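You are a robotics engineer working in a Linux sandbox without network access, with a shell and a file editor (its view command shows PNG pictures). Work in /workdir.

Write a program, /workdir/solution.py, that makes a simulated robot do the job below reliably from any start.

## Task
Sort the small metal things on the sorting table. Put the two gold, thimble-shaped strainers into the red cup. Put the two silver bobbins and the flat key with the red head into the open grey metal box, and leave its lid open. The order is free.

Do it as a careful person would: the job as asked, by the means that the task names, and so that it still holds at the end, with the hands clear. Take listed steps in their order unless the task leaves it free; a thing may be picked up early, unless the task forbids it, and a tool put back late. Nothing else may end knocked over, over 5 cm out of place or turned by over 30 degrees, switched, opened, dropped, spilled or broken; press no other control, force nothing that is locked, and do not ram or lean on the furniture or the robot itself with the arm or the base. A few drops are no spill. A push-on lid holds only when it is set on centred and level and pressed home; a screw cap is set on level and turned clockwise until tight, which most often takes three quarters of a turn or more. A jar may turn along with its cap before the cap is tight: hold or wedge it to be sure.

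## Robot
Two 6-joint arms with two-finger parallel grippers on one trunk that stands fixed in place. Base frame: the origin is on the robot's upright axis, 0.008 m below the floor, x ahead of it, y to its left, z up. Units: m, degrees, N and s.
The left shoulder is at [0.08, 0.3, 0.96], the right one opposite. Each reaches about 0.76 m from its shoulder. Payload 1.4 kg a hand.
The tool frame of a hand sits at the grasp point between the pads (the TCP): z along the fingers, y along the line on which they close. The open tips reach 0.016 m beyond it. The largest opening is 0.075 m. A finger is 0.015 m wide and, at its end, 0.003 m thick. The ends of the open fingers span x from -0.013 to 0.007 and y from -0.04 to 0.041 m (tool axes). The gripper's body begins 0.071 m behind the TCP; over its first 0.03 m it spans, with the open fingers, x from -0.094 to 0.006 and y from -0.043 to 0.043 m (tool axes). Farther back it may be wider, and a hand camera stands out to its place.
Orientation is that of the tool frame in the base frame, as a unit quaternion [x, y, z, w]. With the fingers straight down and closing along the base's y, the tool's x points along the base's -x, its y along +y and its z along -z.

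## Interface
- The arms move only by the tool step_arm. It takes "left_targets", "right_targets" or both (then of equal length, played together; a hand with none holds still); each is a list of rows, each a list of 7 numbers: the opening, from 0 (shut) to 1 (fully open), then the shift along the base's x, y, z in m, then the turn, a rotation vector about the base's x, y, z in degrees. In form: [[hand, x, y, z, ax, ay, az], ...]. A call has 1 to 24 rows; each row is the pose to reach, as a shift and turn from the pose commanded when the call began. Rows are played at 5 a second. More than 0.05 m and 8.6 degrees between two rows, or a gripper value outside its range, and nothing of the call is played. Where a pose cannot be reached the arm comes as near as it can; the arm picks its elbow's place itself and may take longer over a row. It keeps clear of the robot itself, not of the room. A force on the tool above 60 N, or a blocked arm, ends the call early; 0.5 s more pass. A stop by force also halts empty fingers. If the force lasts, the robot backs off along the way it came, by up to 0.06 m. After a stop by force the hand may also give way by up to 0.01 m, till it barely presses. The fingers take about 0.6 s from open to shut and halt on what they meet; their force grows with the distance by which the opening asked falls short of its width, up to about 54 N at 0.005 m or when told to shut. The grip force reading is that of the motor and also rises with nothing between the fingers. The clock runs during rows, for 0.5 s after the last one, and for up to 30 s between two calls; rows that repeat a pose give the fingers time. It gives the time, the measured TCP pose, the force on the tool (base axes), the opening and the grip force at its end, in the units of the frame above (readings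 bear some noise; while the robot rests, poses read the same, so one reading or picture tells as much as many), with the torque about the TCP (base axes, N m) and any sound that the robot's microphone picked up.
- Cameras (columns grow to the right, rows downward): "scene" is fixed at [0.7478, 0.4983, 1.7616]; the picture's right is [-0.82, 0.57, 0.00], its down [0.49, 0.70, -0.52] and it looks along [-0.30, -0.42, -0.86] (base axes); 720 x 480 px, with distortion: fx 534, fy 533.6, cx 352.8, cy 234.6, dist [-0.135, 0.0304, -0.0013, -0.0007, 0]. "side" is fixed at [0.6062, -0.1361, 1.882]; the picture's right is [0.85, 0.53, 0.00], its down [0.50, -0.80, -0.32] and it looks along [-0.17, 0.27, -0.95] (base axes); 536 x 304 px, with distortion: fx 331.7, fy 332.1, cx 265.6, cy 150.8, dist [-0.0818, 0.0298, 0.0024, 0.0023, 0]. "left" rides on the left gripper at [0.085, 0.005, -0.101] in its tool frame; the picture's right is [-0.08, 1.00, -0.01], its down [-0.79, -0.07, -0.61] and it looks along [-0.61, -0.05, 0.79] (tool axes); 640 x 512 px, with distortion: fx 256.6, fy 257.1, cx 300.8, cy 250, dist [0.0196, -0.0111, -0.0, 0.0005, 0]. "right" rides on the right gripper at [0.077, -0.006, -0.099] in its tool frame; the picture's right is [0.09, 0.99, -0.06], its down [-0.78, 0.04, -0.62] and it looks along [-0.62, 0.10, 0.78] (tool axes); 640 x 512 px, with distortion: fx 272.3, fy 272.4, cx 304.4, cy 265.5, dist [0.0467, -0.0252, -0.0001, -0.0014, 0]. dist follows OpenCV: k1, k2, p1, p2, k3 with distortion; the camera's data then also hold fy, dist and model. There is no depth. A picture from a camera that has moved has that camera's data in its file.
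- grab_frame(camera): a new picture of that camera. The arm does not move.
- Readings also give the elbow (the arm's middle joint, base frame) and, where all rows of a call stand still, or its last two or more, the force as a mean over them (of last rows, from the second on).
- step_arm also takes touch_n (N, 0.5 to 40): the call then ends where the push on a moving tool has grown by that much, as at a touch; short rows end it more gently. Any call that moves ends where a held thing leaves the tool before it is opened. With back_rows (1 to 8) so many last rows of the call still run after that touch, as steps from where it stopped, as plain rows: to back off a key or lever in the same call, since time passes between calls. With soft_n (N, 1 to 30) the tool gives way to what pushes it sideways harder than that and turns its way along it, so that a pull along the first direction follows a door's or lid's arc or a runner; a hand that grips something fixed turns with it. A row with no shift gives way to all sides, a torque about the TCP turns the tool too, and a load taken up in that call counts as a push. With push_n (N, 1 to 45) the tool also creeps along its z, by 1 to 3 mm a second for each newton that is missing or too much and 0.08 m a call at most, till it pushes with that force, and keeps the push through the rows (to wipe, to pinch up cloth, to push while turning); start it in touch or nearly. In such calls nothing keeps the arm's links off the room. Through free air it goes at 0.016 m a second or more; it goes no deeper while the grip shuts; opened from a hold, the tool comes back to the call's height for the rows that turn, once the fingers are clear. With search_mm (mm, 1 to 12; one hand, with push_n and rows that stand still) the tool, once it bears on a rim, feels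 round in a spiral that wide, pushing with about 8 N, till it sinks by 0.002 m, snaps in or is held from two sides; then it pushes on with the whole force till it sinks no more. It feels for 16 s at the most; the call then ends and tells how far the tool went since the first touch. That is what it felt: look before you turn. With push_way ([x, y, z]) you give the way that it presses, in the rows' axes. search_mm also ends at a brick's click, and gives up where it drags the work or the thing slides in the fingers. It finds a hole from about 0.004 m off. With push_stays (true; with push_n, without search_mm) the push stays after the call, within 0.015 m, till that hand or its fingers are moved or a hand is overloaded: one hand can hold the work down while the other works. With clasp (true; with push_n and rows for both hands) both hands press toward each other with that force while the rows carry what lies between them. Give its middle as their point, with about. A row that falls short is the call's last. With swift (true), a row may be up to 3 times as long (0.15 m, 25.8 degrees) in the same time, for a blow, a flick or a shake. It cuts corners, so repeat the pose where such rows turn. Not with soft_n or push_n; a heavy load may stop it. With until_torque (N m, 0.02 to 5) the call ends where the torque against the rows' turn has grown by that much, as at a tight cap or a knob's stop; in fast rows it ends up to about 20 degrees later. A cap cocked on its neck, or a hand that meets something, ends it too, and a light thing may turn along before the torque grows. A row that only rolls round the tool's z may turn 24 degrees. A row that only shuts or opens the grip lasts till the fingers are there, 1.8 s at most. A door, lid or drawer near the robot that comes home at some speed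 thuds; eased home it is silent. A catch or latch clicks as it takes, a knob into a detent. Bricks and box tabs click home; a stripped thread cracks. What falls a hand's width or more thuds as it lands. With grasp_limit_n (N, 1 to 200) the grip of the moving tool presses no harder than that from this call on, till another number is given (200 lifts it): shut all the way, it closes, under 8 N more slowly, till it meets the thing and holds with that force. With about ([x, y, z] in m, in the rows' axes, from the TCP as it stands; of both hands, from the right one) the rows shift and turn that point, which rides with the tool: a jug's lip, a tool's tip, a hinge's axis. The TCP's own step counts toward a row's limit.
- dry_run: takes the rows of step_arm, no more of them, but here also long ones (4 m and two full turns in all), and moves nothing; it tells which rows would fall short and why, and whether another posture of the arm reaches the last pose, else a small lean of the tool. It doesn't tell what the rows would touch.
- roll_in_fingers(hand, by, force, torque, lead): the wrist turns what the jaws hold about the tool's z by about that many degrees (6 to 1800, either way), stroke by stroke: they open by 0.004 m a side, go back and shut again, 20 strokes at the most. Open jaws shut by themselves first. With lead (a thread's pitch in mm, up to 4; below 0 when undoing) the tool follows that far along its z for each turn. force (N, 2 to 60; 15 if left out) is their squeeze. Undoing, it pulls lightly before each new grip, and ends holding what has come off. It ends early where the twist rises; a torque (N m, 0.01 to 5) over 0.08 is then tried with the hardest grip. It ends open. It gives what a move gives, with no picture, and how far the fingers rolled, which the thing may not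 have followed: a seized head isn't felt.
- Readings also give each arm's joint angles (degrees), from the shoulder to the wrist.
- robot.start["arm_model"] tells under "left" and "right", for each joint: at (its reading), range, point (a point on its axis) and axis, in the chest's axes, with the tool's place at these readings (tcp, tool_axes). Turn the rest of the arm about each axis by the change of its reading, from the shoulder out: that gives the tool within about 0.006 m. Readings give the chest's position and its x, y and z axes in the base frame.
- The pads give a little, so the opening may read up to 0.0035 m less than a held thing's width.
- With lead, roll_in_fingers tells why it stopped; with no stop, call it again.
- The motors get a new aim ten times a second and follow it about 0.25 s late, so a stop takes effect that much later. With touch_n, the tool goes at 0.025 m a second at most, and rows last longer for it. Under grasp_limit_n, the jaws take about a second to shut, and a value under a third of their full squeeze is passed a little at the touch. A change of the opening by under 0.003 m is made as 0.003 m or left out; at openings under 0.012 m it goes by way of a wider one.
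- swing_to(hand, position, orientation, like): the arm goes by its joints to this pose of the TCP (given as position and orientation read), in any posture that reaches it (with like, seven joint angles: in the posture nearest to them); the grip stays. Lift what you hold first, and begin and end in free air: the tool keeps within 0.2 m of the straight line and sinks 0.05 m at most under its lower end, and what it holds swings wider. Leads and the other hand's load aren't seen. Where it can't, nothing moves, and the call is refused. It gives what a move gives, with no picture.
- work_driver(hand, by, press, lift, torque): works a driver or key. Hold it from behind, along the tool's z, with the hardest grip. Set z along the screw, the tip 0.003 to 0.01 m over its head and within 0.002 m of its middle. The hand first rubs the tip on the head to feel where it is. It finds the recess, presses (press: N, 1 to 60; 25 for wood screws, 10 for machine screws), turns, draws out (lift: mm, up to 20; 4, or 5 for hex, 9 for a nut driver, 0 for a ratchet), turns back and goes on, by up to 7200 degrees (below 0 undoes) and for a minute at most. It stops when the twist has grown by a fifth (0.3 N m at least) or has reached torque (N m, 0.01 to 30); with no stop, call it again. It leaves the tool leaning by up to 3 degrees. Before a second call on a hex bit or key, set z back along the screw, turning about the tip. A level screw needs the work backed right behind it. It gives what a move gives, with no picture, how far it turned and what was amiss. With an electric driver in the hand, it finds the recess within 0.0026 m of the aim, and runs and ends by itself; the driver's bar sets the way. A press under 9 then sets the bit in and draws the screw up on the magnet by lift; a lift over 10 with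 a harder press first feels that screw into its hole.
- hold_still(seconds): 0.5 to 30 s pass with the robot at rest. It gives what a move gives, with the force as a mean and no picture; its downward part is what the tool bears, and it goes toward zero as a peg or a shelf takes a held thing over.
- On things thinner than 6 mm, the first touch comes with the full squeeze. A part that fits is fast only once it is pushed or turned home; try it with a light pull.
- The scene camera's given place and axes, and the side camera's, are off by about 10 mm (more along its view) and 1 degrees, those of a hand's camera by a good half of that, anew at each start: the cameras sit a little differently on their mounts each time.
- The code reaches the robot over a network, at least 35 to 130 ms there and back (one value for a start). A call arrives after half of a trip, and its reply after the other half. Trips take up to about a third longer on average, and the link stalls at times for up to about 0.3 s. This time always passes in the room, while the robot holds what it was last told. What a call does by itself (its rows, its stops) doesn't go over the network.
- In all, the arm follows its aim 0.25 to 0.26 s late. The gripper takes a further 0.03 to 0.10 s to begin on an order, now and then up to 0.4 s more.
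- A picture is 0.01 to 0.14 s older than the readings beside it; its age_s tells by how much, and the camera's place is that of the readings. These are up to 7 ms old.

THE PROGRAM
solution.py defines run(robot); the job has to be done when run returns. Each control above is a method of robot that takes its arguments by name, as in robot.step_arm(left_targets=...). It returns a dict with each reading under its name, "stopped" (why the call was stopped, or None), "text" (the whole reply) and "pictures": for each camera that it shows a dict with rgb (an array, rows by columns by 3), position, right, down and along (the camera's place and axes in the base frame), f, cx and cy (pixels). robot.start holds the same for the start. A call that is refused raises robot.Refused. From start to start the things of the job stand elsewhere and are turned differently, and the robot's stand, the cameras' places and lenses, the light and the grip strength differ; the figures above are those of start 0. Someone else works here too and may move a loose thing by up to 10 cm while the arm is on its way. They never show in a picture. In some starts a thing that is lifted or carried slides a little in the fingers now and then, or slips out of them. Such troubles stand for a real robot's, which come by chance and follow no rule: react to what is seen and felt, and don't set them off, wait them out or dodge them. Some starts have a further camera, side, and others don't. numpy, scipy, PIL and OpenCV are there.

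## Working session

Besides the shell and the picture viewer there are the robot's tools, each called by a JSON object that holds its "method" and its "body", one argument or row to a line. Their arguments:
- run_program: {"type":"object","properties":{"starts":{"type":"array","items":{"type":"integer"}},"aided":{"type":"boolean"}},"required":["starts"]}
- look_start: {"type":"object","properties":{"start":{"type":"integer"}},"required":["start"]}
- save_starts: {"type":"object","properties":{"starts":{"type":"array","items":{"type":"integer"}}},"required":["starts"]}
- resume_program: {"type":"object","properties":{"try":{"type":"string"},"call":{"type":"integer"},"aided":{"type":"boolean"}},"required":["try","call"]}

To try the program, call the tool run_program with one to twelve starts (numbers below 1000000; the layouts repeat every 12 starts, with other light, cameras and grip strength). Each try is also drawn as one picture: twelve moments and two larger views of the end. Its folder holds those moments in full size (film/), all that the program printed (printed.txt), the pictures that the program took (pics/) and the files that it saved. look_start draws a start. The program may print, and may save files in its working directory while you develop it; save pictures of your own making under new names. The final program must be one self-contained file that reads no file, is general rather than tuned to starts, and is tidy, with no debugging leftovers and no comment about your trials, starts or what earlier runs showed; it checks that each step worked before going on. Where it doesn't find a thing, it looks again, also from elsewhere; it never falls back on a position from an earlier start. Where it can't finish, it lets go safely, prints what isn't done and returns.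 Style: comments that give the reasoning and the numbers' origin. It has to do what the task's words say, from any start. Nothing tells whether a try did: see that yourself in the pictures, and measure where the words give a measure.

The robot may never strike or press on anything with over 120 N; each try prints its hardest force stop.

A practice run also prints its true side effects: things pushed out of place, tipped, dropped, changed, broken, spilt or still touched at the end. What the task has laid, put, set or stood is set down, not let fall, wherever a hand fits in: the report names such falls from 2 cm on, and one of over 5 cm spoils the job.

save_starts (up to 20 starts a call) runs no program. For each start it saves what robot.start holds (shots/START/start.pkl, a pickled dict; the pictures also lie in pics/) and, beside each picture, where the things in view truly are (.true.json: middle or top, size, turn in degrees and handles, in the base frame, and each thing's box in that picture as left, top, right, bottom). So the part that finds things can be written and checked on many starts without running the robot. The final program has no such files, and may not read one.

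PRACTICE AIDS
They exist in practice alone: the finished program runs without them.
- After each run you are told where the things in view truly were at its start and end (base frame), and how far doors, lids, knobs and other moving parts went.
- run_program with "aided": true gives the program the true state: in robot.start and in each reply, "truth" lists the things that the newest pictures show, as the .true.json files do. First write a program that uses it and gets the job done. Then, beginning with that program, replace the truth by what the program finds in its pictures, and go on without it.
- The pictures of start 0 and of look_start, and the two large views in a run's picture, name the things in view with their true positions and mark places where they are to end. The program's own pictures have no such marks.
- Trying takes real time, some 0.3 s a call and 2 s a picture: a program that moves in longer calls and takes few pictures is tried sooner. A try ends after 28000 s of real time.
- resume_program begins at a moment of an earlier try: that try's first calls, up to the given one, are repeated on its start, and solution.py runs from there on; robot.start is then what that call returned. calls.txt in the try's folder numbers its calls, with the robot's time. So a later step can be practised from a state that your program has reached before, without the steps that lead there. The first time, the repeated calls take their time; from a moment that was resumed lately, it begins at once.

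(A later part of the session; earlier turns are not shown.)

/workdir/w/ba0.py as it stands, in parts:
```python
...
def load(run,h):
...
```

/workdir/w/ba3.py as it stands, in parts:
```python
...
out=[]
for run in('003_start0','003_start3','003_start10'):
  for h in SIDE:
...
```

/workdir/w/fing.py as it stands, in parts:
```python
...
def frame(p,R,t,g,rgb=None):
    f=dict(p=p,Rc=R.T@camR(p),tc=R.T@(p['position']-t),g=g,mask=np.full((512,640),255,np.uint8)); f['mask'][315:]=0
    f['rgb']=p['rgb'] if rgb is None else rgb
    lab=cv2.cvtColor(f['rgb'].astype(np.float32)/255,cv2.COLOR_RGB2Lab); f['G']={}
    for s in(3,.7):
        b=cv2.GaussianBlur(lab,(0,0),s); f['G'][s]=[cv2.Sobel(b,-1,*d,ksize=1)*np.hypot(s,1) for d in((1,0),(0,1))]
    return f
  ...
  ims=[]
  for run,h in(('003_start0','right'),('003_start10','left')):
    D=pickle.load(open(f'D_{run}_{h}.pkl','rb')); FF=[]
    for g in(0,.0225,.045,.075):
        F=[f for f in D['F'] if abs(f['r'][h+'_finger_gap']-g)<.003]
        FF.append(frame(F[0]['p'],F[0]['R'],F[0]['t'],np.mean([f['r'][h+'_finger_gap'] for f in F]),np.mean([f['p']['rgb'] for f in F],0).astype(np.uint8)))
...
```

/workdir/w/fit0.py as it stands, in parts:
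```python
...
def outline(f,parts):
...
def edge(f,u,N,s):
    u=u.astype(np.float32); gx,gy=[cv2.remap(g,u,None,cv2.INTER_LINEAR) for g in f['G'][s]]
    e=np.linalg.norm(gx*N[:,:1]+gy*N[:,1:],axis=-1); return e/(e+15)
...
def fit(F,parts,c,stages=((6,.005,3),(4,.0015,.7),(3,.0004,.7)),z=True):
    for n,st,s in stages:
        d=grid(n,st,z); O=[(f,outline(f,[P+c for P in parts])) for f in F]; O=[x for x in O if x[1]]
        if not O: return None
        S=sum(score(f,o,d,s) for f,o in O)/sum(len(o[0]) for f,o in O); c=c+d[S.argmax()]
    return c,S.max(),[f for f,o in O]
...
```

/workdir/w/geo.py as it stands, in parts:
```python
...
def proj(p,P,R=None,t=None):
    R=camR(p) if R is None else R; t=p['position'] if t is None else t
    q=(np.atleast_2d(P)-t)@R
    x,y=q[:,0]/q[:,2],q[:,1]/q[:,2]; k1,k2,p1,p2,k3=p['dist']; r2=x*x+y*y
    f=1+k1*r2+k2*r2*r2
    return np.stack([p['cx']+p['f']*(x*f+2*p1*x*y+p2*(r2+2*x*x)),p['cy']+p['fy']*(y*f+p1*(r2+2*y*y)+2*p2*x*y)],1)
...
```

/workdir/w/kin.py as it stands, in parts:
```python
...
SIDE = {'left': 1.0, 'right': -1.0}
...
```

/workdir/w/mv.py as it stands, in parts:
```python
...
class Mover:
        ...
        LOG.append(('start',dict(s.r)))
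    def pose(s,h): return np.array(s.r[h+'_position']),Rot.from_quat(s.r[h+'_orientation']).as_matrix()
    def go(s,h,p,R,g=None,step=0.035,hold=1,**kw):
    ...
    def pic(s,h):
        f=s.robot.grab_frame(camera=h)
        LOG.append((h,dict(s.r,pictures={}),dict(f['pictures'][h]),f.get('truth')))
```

View /workdir/w/m.png

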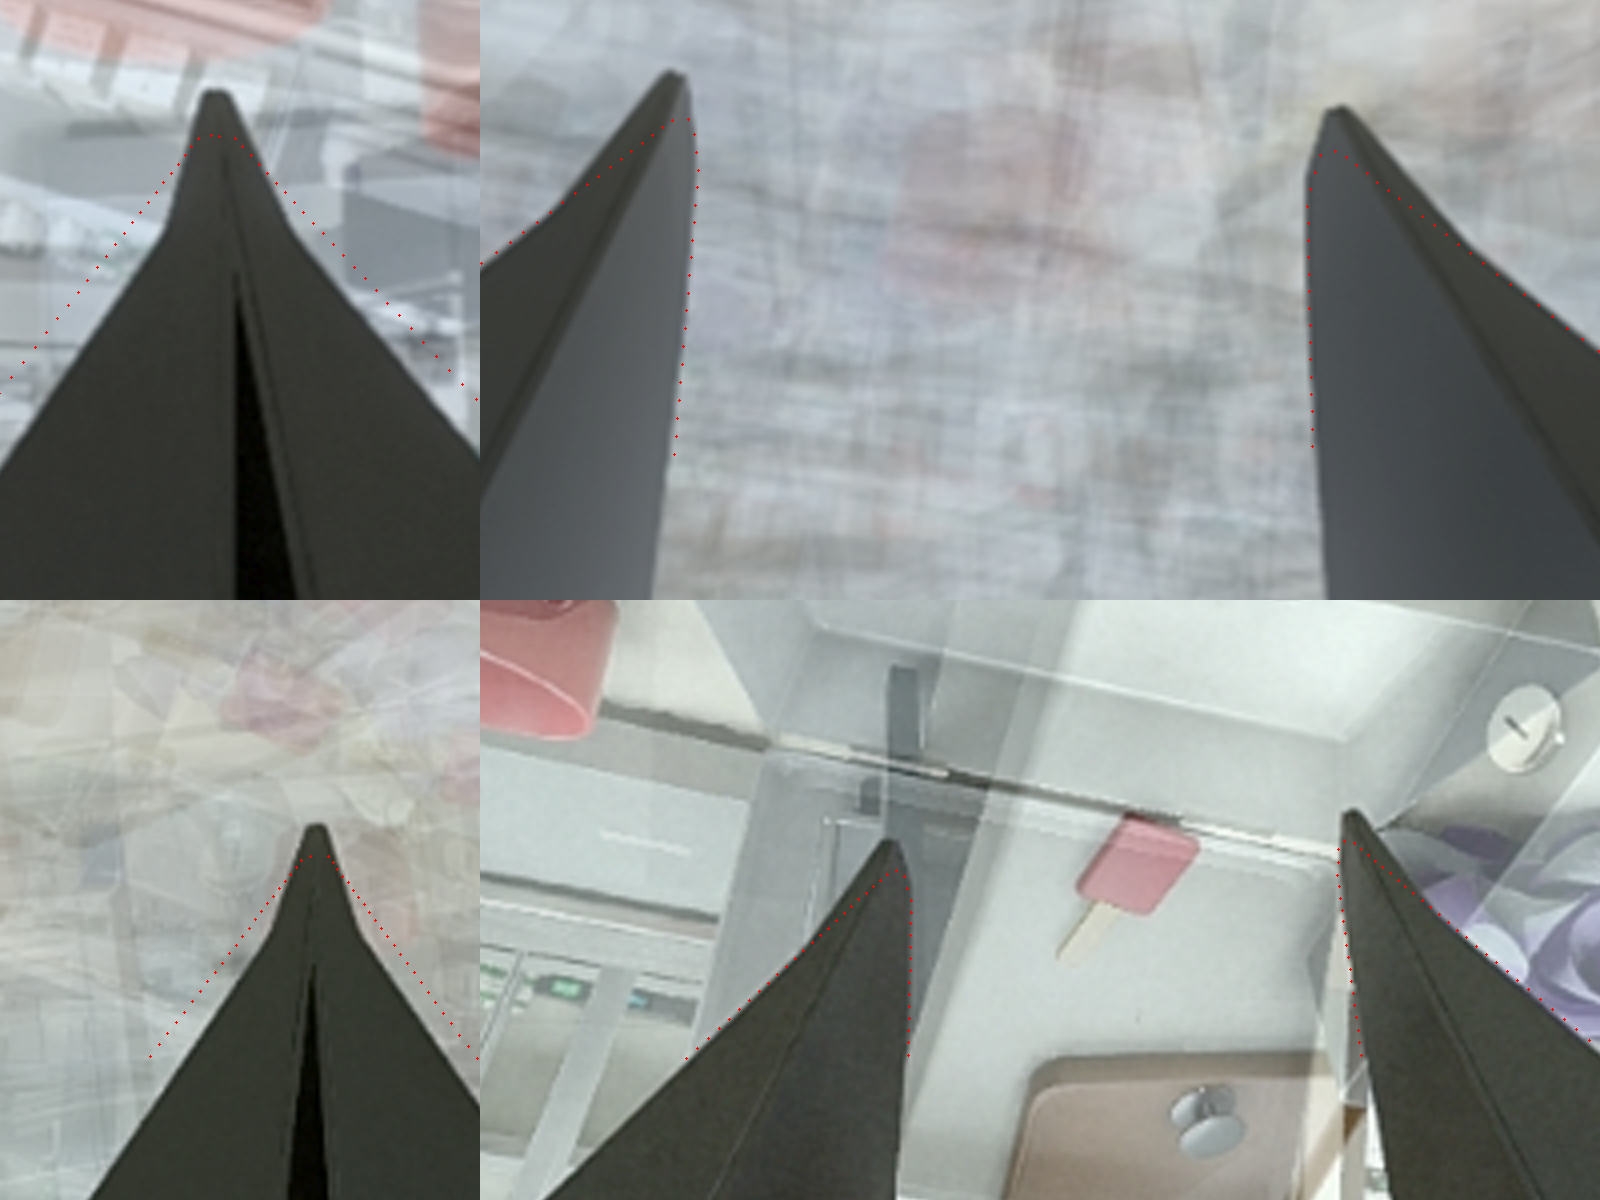

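```bash
cd /workdir/w; cat > fing2.py <<'EOF'
from fing import *
def finger(s,g):
    xa,t0,xb,zk,xk,tk,xkb,xc,yi,yo,xcb,yib,y0=np.array(s)/1000
    A=np.array([[xa,0,.016],[xa,t0,.016],[xb,0,.016],[xb,t0,.016]]); B=np.array([[xk,0,zk],[xk,tk,zk],[xkb,0,zk],[xkb,tk,zk]]); C=np.array([[xc,yi,-.04],[xc,yo,-.04],[xcb,yib,-.04],[xcb,yib+.006,-.04]])
    return [(P+[0,g/2+y0,0])*[1,k,1] for k in(1,-1) for P in(np.r_[A,B],np.r_[B,C])]
S=np.array([6,1.5,-1,-3,7,6,-20,7,2,25,-58,2,0.])
cams=[]
for run in('003_start0','003_start3','003_start10'):
  for h in SIDE:
    D=pickle.load(open(f'D_{run}_{h}.pkl','rb')); FF=[]
    for g in(0,.0225,.045,.075):
        F=[f for f in D['F'] if abs(f['r'][h+'_finger_gap']-g)<.003]
        FF.append(frame(F[0]['p'],F[0]['R'],F[0]['t'],np.mean([f['r'][h+'_finger_gap'] for f in F]),np.mean([f['p']['rgb'] for f in F],0).astype(np.uint8)))
        FF[-1]['Rc']=Rot.from_rotvec(D['xf'][9:12]).as_matrix()@FF[-1]['Rc']; FF[-1]['ba']=D['xf'][6:9]
    cams.append(FF)
for s in range(20):
    d=pickle.load(open(f'../shots/{s}/start.pkl','rb'))
    for h in SIDE: cams.append([frame(d['pictures'][h],Rot.from_quat(d[h+'_orientation']).as_matrix(),np.array(d[h+'_position']),.075)])
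C=[]
for FF in cams:
    C.append(fit(FF[-1:],finger(S,FF[-1]['g']),np.zeros(3),((4,.003,3),(4,.001,.7)))[0]*1000)
    for f in FF: del f['G'][3]
C=np.array(C)
def sdist(f,parts,u):
    out=[]
    for P in parts:
        uv=proj(f['p'],P,f['Rc'],f['tc']); k=cv2.convexHull(uv.astype(np.float32),returnPoints=False)[:,0]
        e=np.roll(uv[k],-1,0)-uv[k]; n=np.c_[e[:,1],-e[:,0]]/np.linalg.norm(e,axis=1)[:,None]
        out.append((u@n.T-(uv[k]*n).sum(1)).max(1))
    return np.min(out,0)
for it,W in enumerate((8,6,4,3,2,2)):
    for FF,c in zip(cams,C):
        for f in FF:
            X,N=outline(f,[P+c/1000 for P in finger(S,f['g'])]); u=proj(f['p'],X,f['Rc'],f['tc']); t=np.arange(-W,W,.1)
            e=edge(f,u[None]+t[:,None,None]*N,N,.7); e=cv2.GaussianBlur(e/(1-e),(1,0),sigmaX=.1,sigmaY=5); ok=e.max(0)>.6; f['e']=(u+t[e.argmax(0),None]*N)[ok]
    def res(x,parts=False):
        r=[np.r_[np.concatenate([sdist(f,[P+c/1000 for P in finger(x[:13],f['g'])],f['e']) for f in FF]),c/20] for FF,c in zip(cams,x[13:].reshape(-1,3))]
        return r if parts else np.concatenate(r)
    x=np.r_[S,C.ravel()]; rr=res(x,True); sp_=sp.hstack([np.ones((sum(map(len,rr)),13)),sp.block_diag([np.ones((len(r),3)) for r in rr])])
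    x=least_squares(res,x,jac_sparsity=sp_,loss='soft_l1',f_scale=.4,max_nfev=12,diff_step=None).x
    S,C=x[:13],x[13:].reshape(-1,3); print(S,np.median(np.abs(res(x))),C.mean(0),C.std(0))
for FF,c in zip(cams[:6],C): print(-c,FF[0]['ba']*1000)
print(C[6::2].mean(0),C[7::2].mean(0))
ims=[]
for k in(1,4):
    for f in cams[k][::3]:
        im=cv2.resize(np.uint8(255*(f['rgb'][:,:,::-1]/255)**.7),None,fx=3,fy=3,interpolation=cv2.INTER_CUBIC)
        for u in proj(f['p'],outline(f,[P+C[k]/1000 for P in finger(S,f['g'])])[0],f['Rc'],f['tc']): cv2.circle(im,np.int32(u*3+1.5),1,(0,0,255),-1)
        ims.append(im[200*3:330*3,(250 if f['g']<.01 else 170)*3:(370 if f['g']<.01 else 450)*3])
cv2.imwrite('m.png',np.vstack([np.hstack(ims[:2]),np.hstack(ims[2:])]))
EOF
time python3 fing2.py
```

```text
[  8.6    2.44  -3.72 -11.72   9.1    7.08 -25.5    6.15   2.    22.37 -60.6    4.67  -0.09] 0.2774141041919691 [-0.84  0.38 -1.4 ] [4.91 4.06 7.08]
[  8.84   2.45  -3.65 -11.2    9.42   6.88 -24.6    7.59   2.    20.74 -68.68   6.45  -0.17] 0.24938852073077555 [-0.92  0.36 -1.7 ] [4.95 4.07 7.13]
[  8.26   2.51  -3.98 -11.5    9.05   6.84 -25.22   7.64   2.    20.13 -58.42   4.14  -0.06] 0.23194389894851497 [-0.68  0.35 -1.25] [4.98 4.08 7.12]
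[  8.23   2.5   -4.07 -11.46   9.     6.83 -25.18   7.89   2.    19.81 -58.33   4.14  -0.04] 0.22668260150575748 [-0.67  0.35 -1.2 ] [4.99 4.08 7.1 ]
[  8.12   2.53  -4.06 -11.53   8.94   6.83 -25.27   7.87   2.    19.75 -57.88   4.03  -0.04] 0.21793878250986154 [-0.61  0.35 -1.16] [4.99 4.07 7.07]
[  8.01   2.52  -4.22 -11.54   8.84   6.82 -25.38   7.81   2.    19.68 -55.23   3.36  -0.03] 0.21606049322770104 [-0.51  0.35 -1.15] [4.99 4.07 7.07]
[-2.21 -1.72 10.31] [-3.66 -0.56  7.19]
[-6.19 -5.53  3.76] [-7.17 -4.02  0.77]
[ 2.68 -1.51  3.6 ] [ 1.53 -1.21  0.43]
[-0.81 -1.07  9.79] [-3.57 -0.39  5.58]
[3.46 3.26 0.1 ] [ 2.26  3.75 -2.95]
[-4.35  1.67 14.7 ] [-6.65  2.12 11.32]
[-0.11  0.31 -2.42] [-1.44  0.23  1.9 ]
real	0m21.794s
user	0m21.506s
sys	0m1.520s
```

View /workdir/w/m.png

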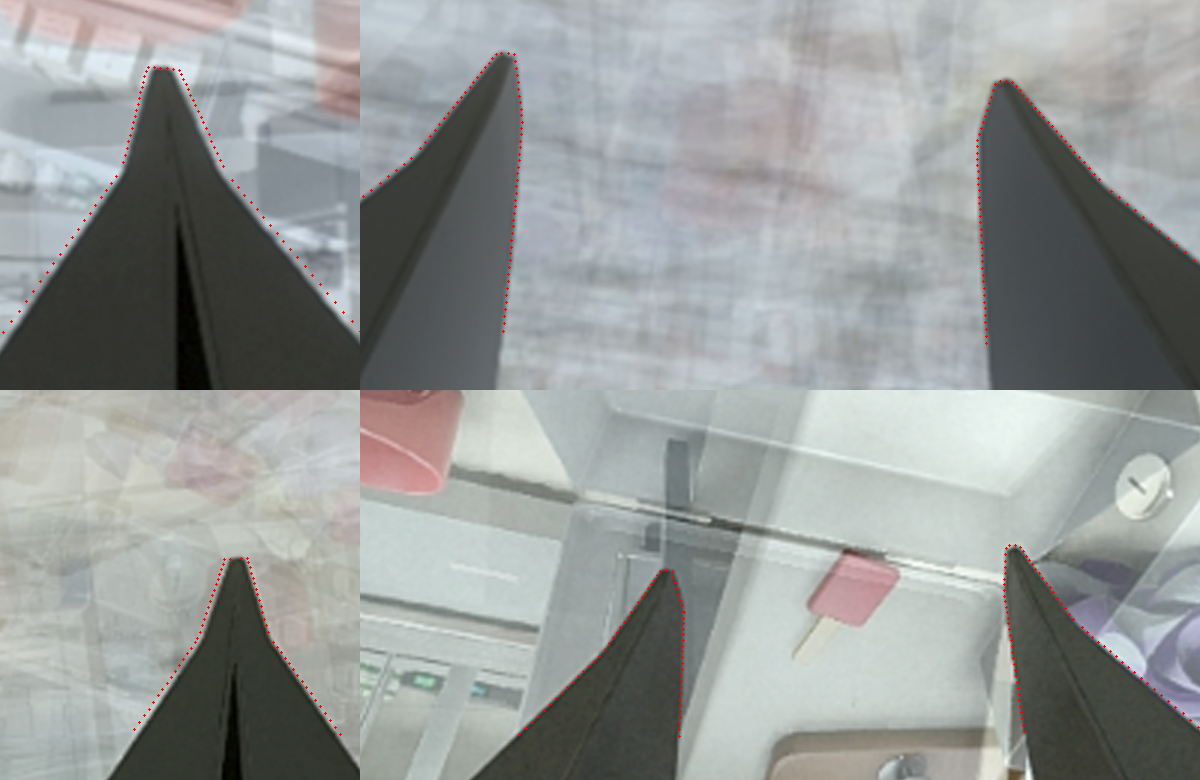

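```bash
cd /workdir/w; python3 - <<'EOF'
s=open('fing2.py').read()
s=s.replace("xcb,yib,y0=np","xcb,yib,y0,zt,yc=np").replace(",.016]",",zt]").replace("g/2+y0,0]","g/2+y0+(yc if g<.001 else 0),0]").replace("-58,2,0.])","-58,2,0.,16,0])").replace("range(20)","range(0)").replace("13","15")
s=s.replace("S=np.array([6,1.5,-1,-3,7,6,-20,7,2,25,-58,2,0.,16,0])","S=np.array([7,2.4,-4,-11,8,7,-25,7,2,20,-58,3,0.,16,0])")
s=s.replace("c/20]","(c+FF[0]['ba']*1000)*W2]").replace("jac_sparsity=sp_,","").replace("print(C[6::2].mean(0),C[7::2].mean(0))","").replace("cams=[]","cams=[]; W2=float(sys.argv[1])").replace("(8,6,4,3,2,2)","(8,4,3,2)")
s=s.replace("return r if parts else np.concatenate(r)","return r if parts else np.concatenate(r+[(x[:15]-S)*.05])")
open('fing3.py','w').write(s)
EOF
time python3 fing3.py 0.5
```

```text
[  5.45   2.46  -6.69  -6.8    5.8    7.17 -28.14   5.53   2.    21.23 -59.27   4.79   0.34  20.7   -1.2 ] 0.1467797667676507 [  2.79   0.84 -10.02] [3.63 2.8  5.15]
[  5.43   2.47  -6.72  -5.27   5.79   7.22 -28.03   5.44   2.    21.97 -65.42   5.59   0.33  22.22  -1.2 ] 0.13739811935519697 [  2.8    0.84 -11.64] [3.62 2.8  5.12]
[  5.45   2.48  -6.73  -5.53   5.81   7.23 -27.97   5.45   2.    21.88 -68.95   6.07   0.32  21.96  -1.2 ] 0.12083866878266747 [  2.8    0.84 -11.42] [3.6 2.8 5.1]
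[  5.44   2.48  -6.7   -5.66   5.79   7.24 -27.96   5.46   2.    21.82 -69.49   6.22   0.31  21.85  -1.2 ] 0.11610657614335196 [  2.81   0.84 -11.3 ] [3.6 2.8 5.1]
[-3.8  -1.67 14.74] [-3.66 -0.56  7.19]
[-7.95 -5.63  8.09] [-7.17 -4.02  0.77]
[ 1.26 -1.35  7.61] [ 1.53 -1.21  0.43]
[-2.37 -1.24 14.07] [-3.57 -0.39  5.58]
[2.04 3.33 4.14] [ 2.26  3.75 -2.95]
[-6.01  1.5  19.13] [-6.65  2.12 11.32]
real	0m7.353s
user	0m9.714s
sys	0m0.479s
```

```bash
cd /workdir; mkdir -p src; cat > src/a_base.py <<'EOF'
"""Sorts two strainers into the red cup, and two bobbins and a key into the open box.

The arms read their pose some degrees wrong and the hand cameras sit some millimetres off their
data, which is too much for things of 25 mm. So the hands first look round the table, and these
errors are solved for from the pictures. Things are then found by colour and contrast, and placed
by fitting their outlines. Each one is measured again from close by just before it is gripped, its
vessel likewise, and grips and paths are chosen against a model of what stands on the table.

Lengths are in metres and angles in degrees, but for joint vectors, which are in radians.
"""
from dataclasses import dataclass, replace
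from functools import cached_property

import cv2
import numpy as np
from scipy import ndimage, sparse
from scipy.sparse.csgraph import connected_components
from scipy.spatial.transform import Rotation

UP = np.array([0.0, 0.0, 1.0])


class Setback(Exception):
    """A step did not work; the hands have to get clear and look again."""


def turn(axis, angle):
    """Rotation matrices about x, y or z (axis 0, 1 or 2) for an array of angles in radians."""
    angle = np.asarray(angle, float)
    i, j = (axis + 1) % 3, (axis + 2) % 3
    matrix = np.zeros(angle.shape + (3, 3))
    matrix[..., axis, axis] = 1
    matrix[..., i, i] = matrix[..., j, j] = np.cos(angle)
    matrix[..., j, i] = np.sin(angle)
    matrix[..., i, j] = -np.sin(angle)
    return matrix


def yawed(degrees):
    return turn(2, np.radians(degrees))


def grid(*axes):
    """All combinations of the given values, one to a row."""
    return np.stack(np.meshgrid(*axes, indexing="ij"), -1).reshape(-1, len(axes)).astype(float)


def steps(reach, step):
    count = round(reach / step)
    return np.arange(-count, count + 1) * step


def length(vectors):
    return np.linalg.norm(vectors, axis=-1)


# ------------------------------------------------------------------------------------- the arms

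SIDE = {"left": 1.0, "right": -1.0}
# Link measures, taken from the joints' points in robot.start["arm_model"].
SHOULDER_OUT, UPPER_ARM, FOREARM, WRIST = 0.02, 0.264, 0.2523, 0.074
STRAIGHT_ELBOW = np.radians(13.76)
WRIST_TO_TCP = np.array([0.044, 0.0, 0.1663])
# The joints' ranges less 4 degrees for settling; the elbow keeps a bend, as it is hard to steer
# when straight, and the arm stays in front of the robot.
JOINT_LOW = np.radians([-80, -30, 28, -84, -70, -112])
JOINT_HIGH = np.radians([80, 114, 160, 84, 70, 112])


def arm_root(side):
    return np.array([0.06, 0.3 * SIDE[side], 0.96])


def tool_axes(heading, tilt, lean=0.0):
    """Fingers down and swung forward by tilt toward heading; lean slants their closing line."""
    down = np.diag([-1.0, 1.0, -1.0])
    return yawed(heading) @ turn(0, np.radians(lean)) @ turn(1, -np.radians(tilt)) @ down


def forward(side, joints):
    """Place and axes of the tool for joint vectors."""
    swing, shoulder, elbow, wrist, sway, roll = np.moveaxis(joints, -1, 0)
    plane = turn(2, swing)
    pitch = shoulder + elbow + wrist
    place = arm_root(side) + SHOULDER_OUT * plane[..., 0]
    for angle, link in ((shoulder, UPPER_ARM), (shoulder + elbow - STRAIGHT_ELBOW, FOREARM),
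                        (pitch, WRIST)):
        place = place + link * (plane @ turn(1, angle))[..., 2]
    axes = plane @ turn(1, pitch) @ turn(0, -sway) @ turn(2, roll)
    return place + axes @ WRIST_TO_TCP, axes


def inverse(side, place, axes):
    """Joint vectors, elbow up, for tool poses; beyond reach the elbow comes out straight."""
    wrist = place - axes @ WRIST_TO_TCP - arm_root(side)
    swing = np.arctan2(wrist[..., 1], wrist[..., 0])
    local = turn(2, -swing) @ axes
    sway = np.arcsin(np.clip(local[..., 1, 2], -1, 1))
    roll = np.arctan2(local[..., 1, 0], local[..., 1, 1])
    pitch = np.arctan2(local[..., 0, 2], local[..., 2, 2]) % (2 * np.pi)
    out = length(wrist[..., :2]) - SHOULDER_OUT - WRIST * np.sin(pitch)
    up = wrist[..., 2] - WRIST * np.cos(pitch)
    cosine = (out ** 2 + up ** 2 - UPPER_ARM ** 2 - FOREARM ** 2) / (2 * UPPER_ARM * FOREARM)
    bend = np.arccos(np.clip(cosine, -1, 1))
    shoulder = np.arctan2(out, up) - np.arctan2(FOREARM * np.sin(bend),
                                                UPPER_ARM + FOREARM * np.cos(bend))
    elbow = bend + STRAIGHT_ELBOW
    return np.stack([swing, shoulder, elbow, pitch - shoulder - elbow, sway, roll], -1)


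EOF
cat > w/rec.py <<'EOF'


# ---- development wrapper
import pickle, time, traceback
class _Rec:
    def __init__(s, robot):
        s.robot=robot; s.start=robot.start; s.Refused=robot.Refused; s.f=open('log.pkl','wb'); s.n=0; s.put('start',{},robot.start)
    def put(s,name,kw,r):
        r=dict(r); r['pictures']={k:dict(v,rgb=cv2.imencode('.png',v['rgb'],[cv2.IMWRITE_PNG_COMPRESSION,1])[1]) for k,v in r.get('pictures',{}).items()}
        pickle.dump((name,kw,r),s.f); s.f.flush()
    def __getattr__(s,name):
        def call(**kw):
            r=getattr(s.robot,name)(**kw); s.n+=1; s.put(name,kw,r)
            odd=[l for l in r['text'].split('\n') if l.split(':')[0] not in s.start and 'mean force' not in l and 'allow a turn' not in l and l!='taken']
            if odd: dbg('  !!',name,odd)
            return r
        return call
_out=None; _rec=None
def dbg(*a):
    global _out
    if _out is None: _out=open('out.txt','w')
    with np.printoptions(precision=4,suppress=True,linewidth=200): print(f'[{_rec.n if _rec else 0}]',*a,file=_out,flush=True)
_run=run
def run(robot):
    global _rec
    _rec=_Rec(robot); t=time.process_time()
    try: _run(_rec)
    finally: dbg('cpu',round(time.process_time()-t))
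EOF
cat src/a_base.py - w/rec.py > solution.py <<'EOF'
SURVEY=[(0.36,0.36,1.06,0,25),(0.40,0.42,1.05,-45,20),(0.46,0.33,1.08,-85,10),(0.50,0.25,1.14,0,40),(0.46,0.30,1.04,55,15),(0.40,0.22,0.98,0,15),(0.36,0.12,1.10,-15,30),(0.48,0.05,1.06,-80,20),(0.53,0.06,1.02,-20,45),(0.45,0.10,1.06,35,25)]
def reach(h,p,R):
    d=p-arm_root(h); a=np.arctan2(d[1],d[0])
    RR=turn(2,a)@turn(1,-np.radians(np.arange(80)))@turn(2,-a)@R
    q=inverse(h,p,RR); ok=((q>JOINT_LOW)&(q<JOINT_HIGH)).all(-1)
    if not ok.any(): dbg('unreachable',p)
    return RR[ok.argmax()]
def run(robot):
    S={'r':robot.start}
    def pose(h): return np.array(S['r'][h+'_position']),Rotation.from_quat(S['r'][h+'_orientation']).as_matrix()
    def go(h,p,R,g=1.0):
        p=np.array(p,float); R=reach(h,p,R); p0,R0=pose(h); rv=Rotation.from_matrix(R@R0.T).as_rotvec()
        n=int(max(2,np.ceil(length(p-p0)/.035),np.ceil(np.degrees(length(rv))/7)))
        rows=[]
        for k in list(range(1,n))+[n-.3,n,n]:
            pp=p0+(p-p0)*k/n; RR=reach(h,pp,Rotation.from_rotvec(rv*k/n).as_matrix()@R0)
            rows.append([float(x) for x in [g,*(pp-p0),*Rotation.from_matrix(RR@R0.T).as_rotvec(degrees=True)]])
        S['r']=robot.step_arm(**{h+'_targets':rows[:24]})
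        if len(rows)>24: return go(h,p,R,g)
        dbg(h,p,(pose(h)[0]-p)*1000)
    T=robot.start['truth']
    for h,s in SIDE.items():
        go(h,pose(h)[0]+[-.01,0,.09],tool_axes(0,0)); go(h,[.28,.4*s,1.03],tool_axes(20*s,15))
    for h,s in SIDE.items():
        for x,y,z,hd,tl in SURVEY:
            go(h,[x,s*y,z],tool_axes(s*hd,tl)); robot.grab_frame(camera=h)
        for t in sorted(T,key=lambda t:s*t['centre'][1]):
            if t['name'] in({'left':('bobbin','coin drawer key'),'right':('inlet strainer','coin cup')}[h]):
                c=np.array(t['centre']); d=c-arm_root(h); hd=np.degrees(np.arctan2(d[1],d[0]))
                if t['name']=='coin cup': c-=.06*d/length(d)
                for dz,pic in((.12,1),(.065,1),(.12,0)):
                    go(h,c+[0,0,dz],tool_axes(hd,25 if h=='left' else 42),.6)
                    if pic: robot.grab_frame(camera=h)
        go(h,[.28,.4*s,1.03],tool_axes(20*s,15))
    robot.grab_frame(camera='scene')
EOF
```

```text
(no output)
```

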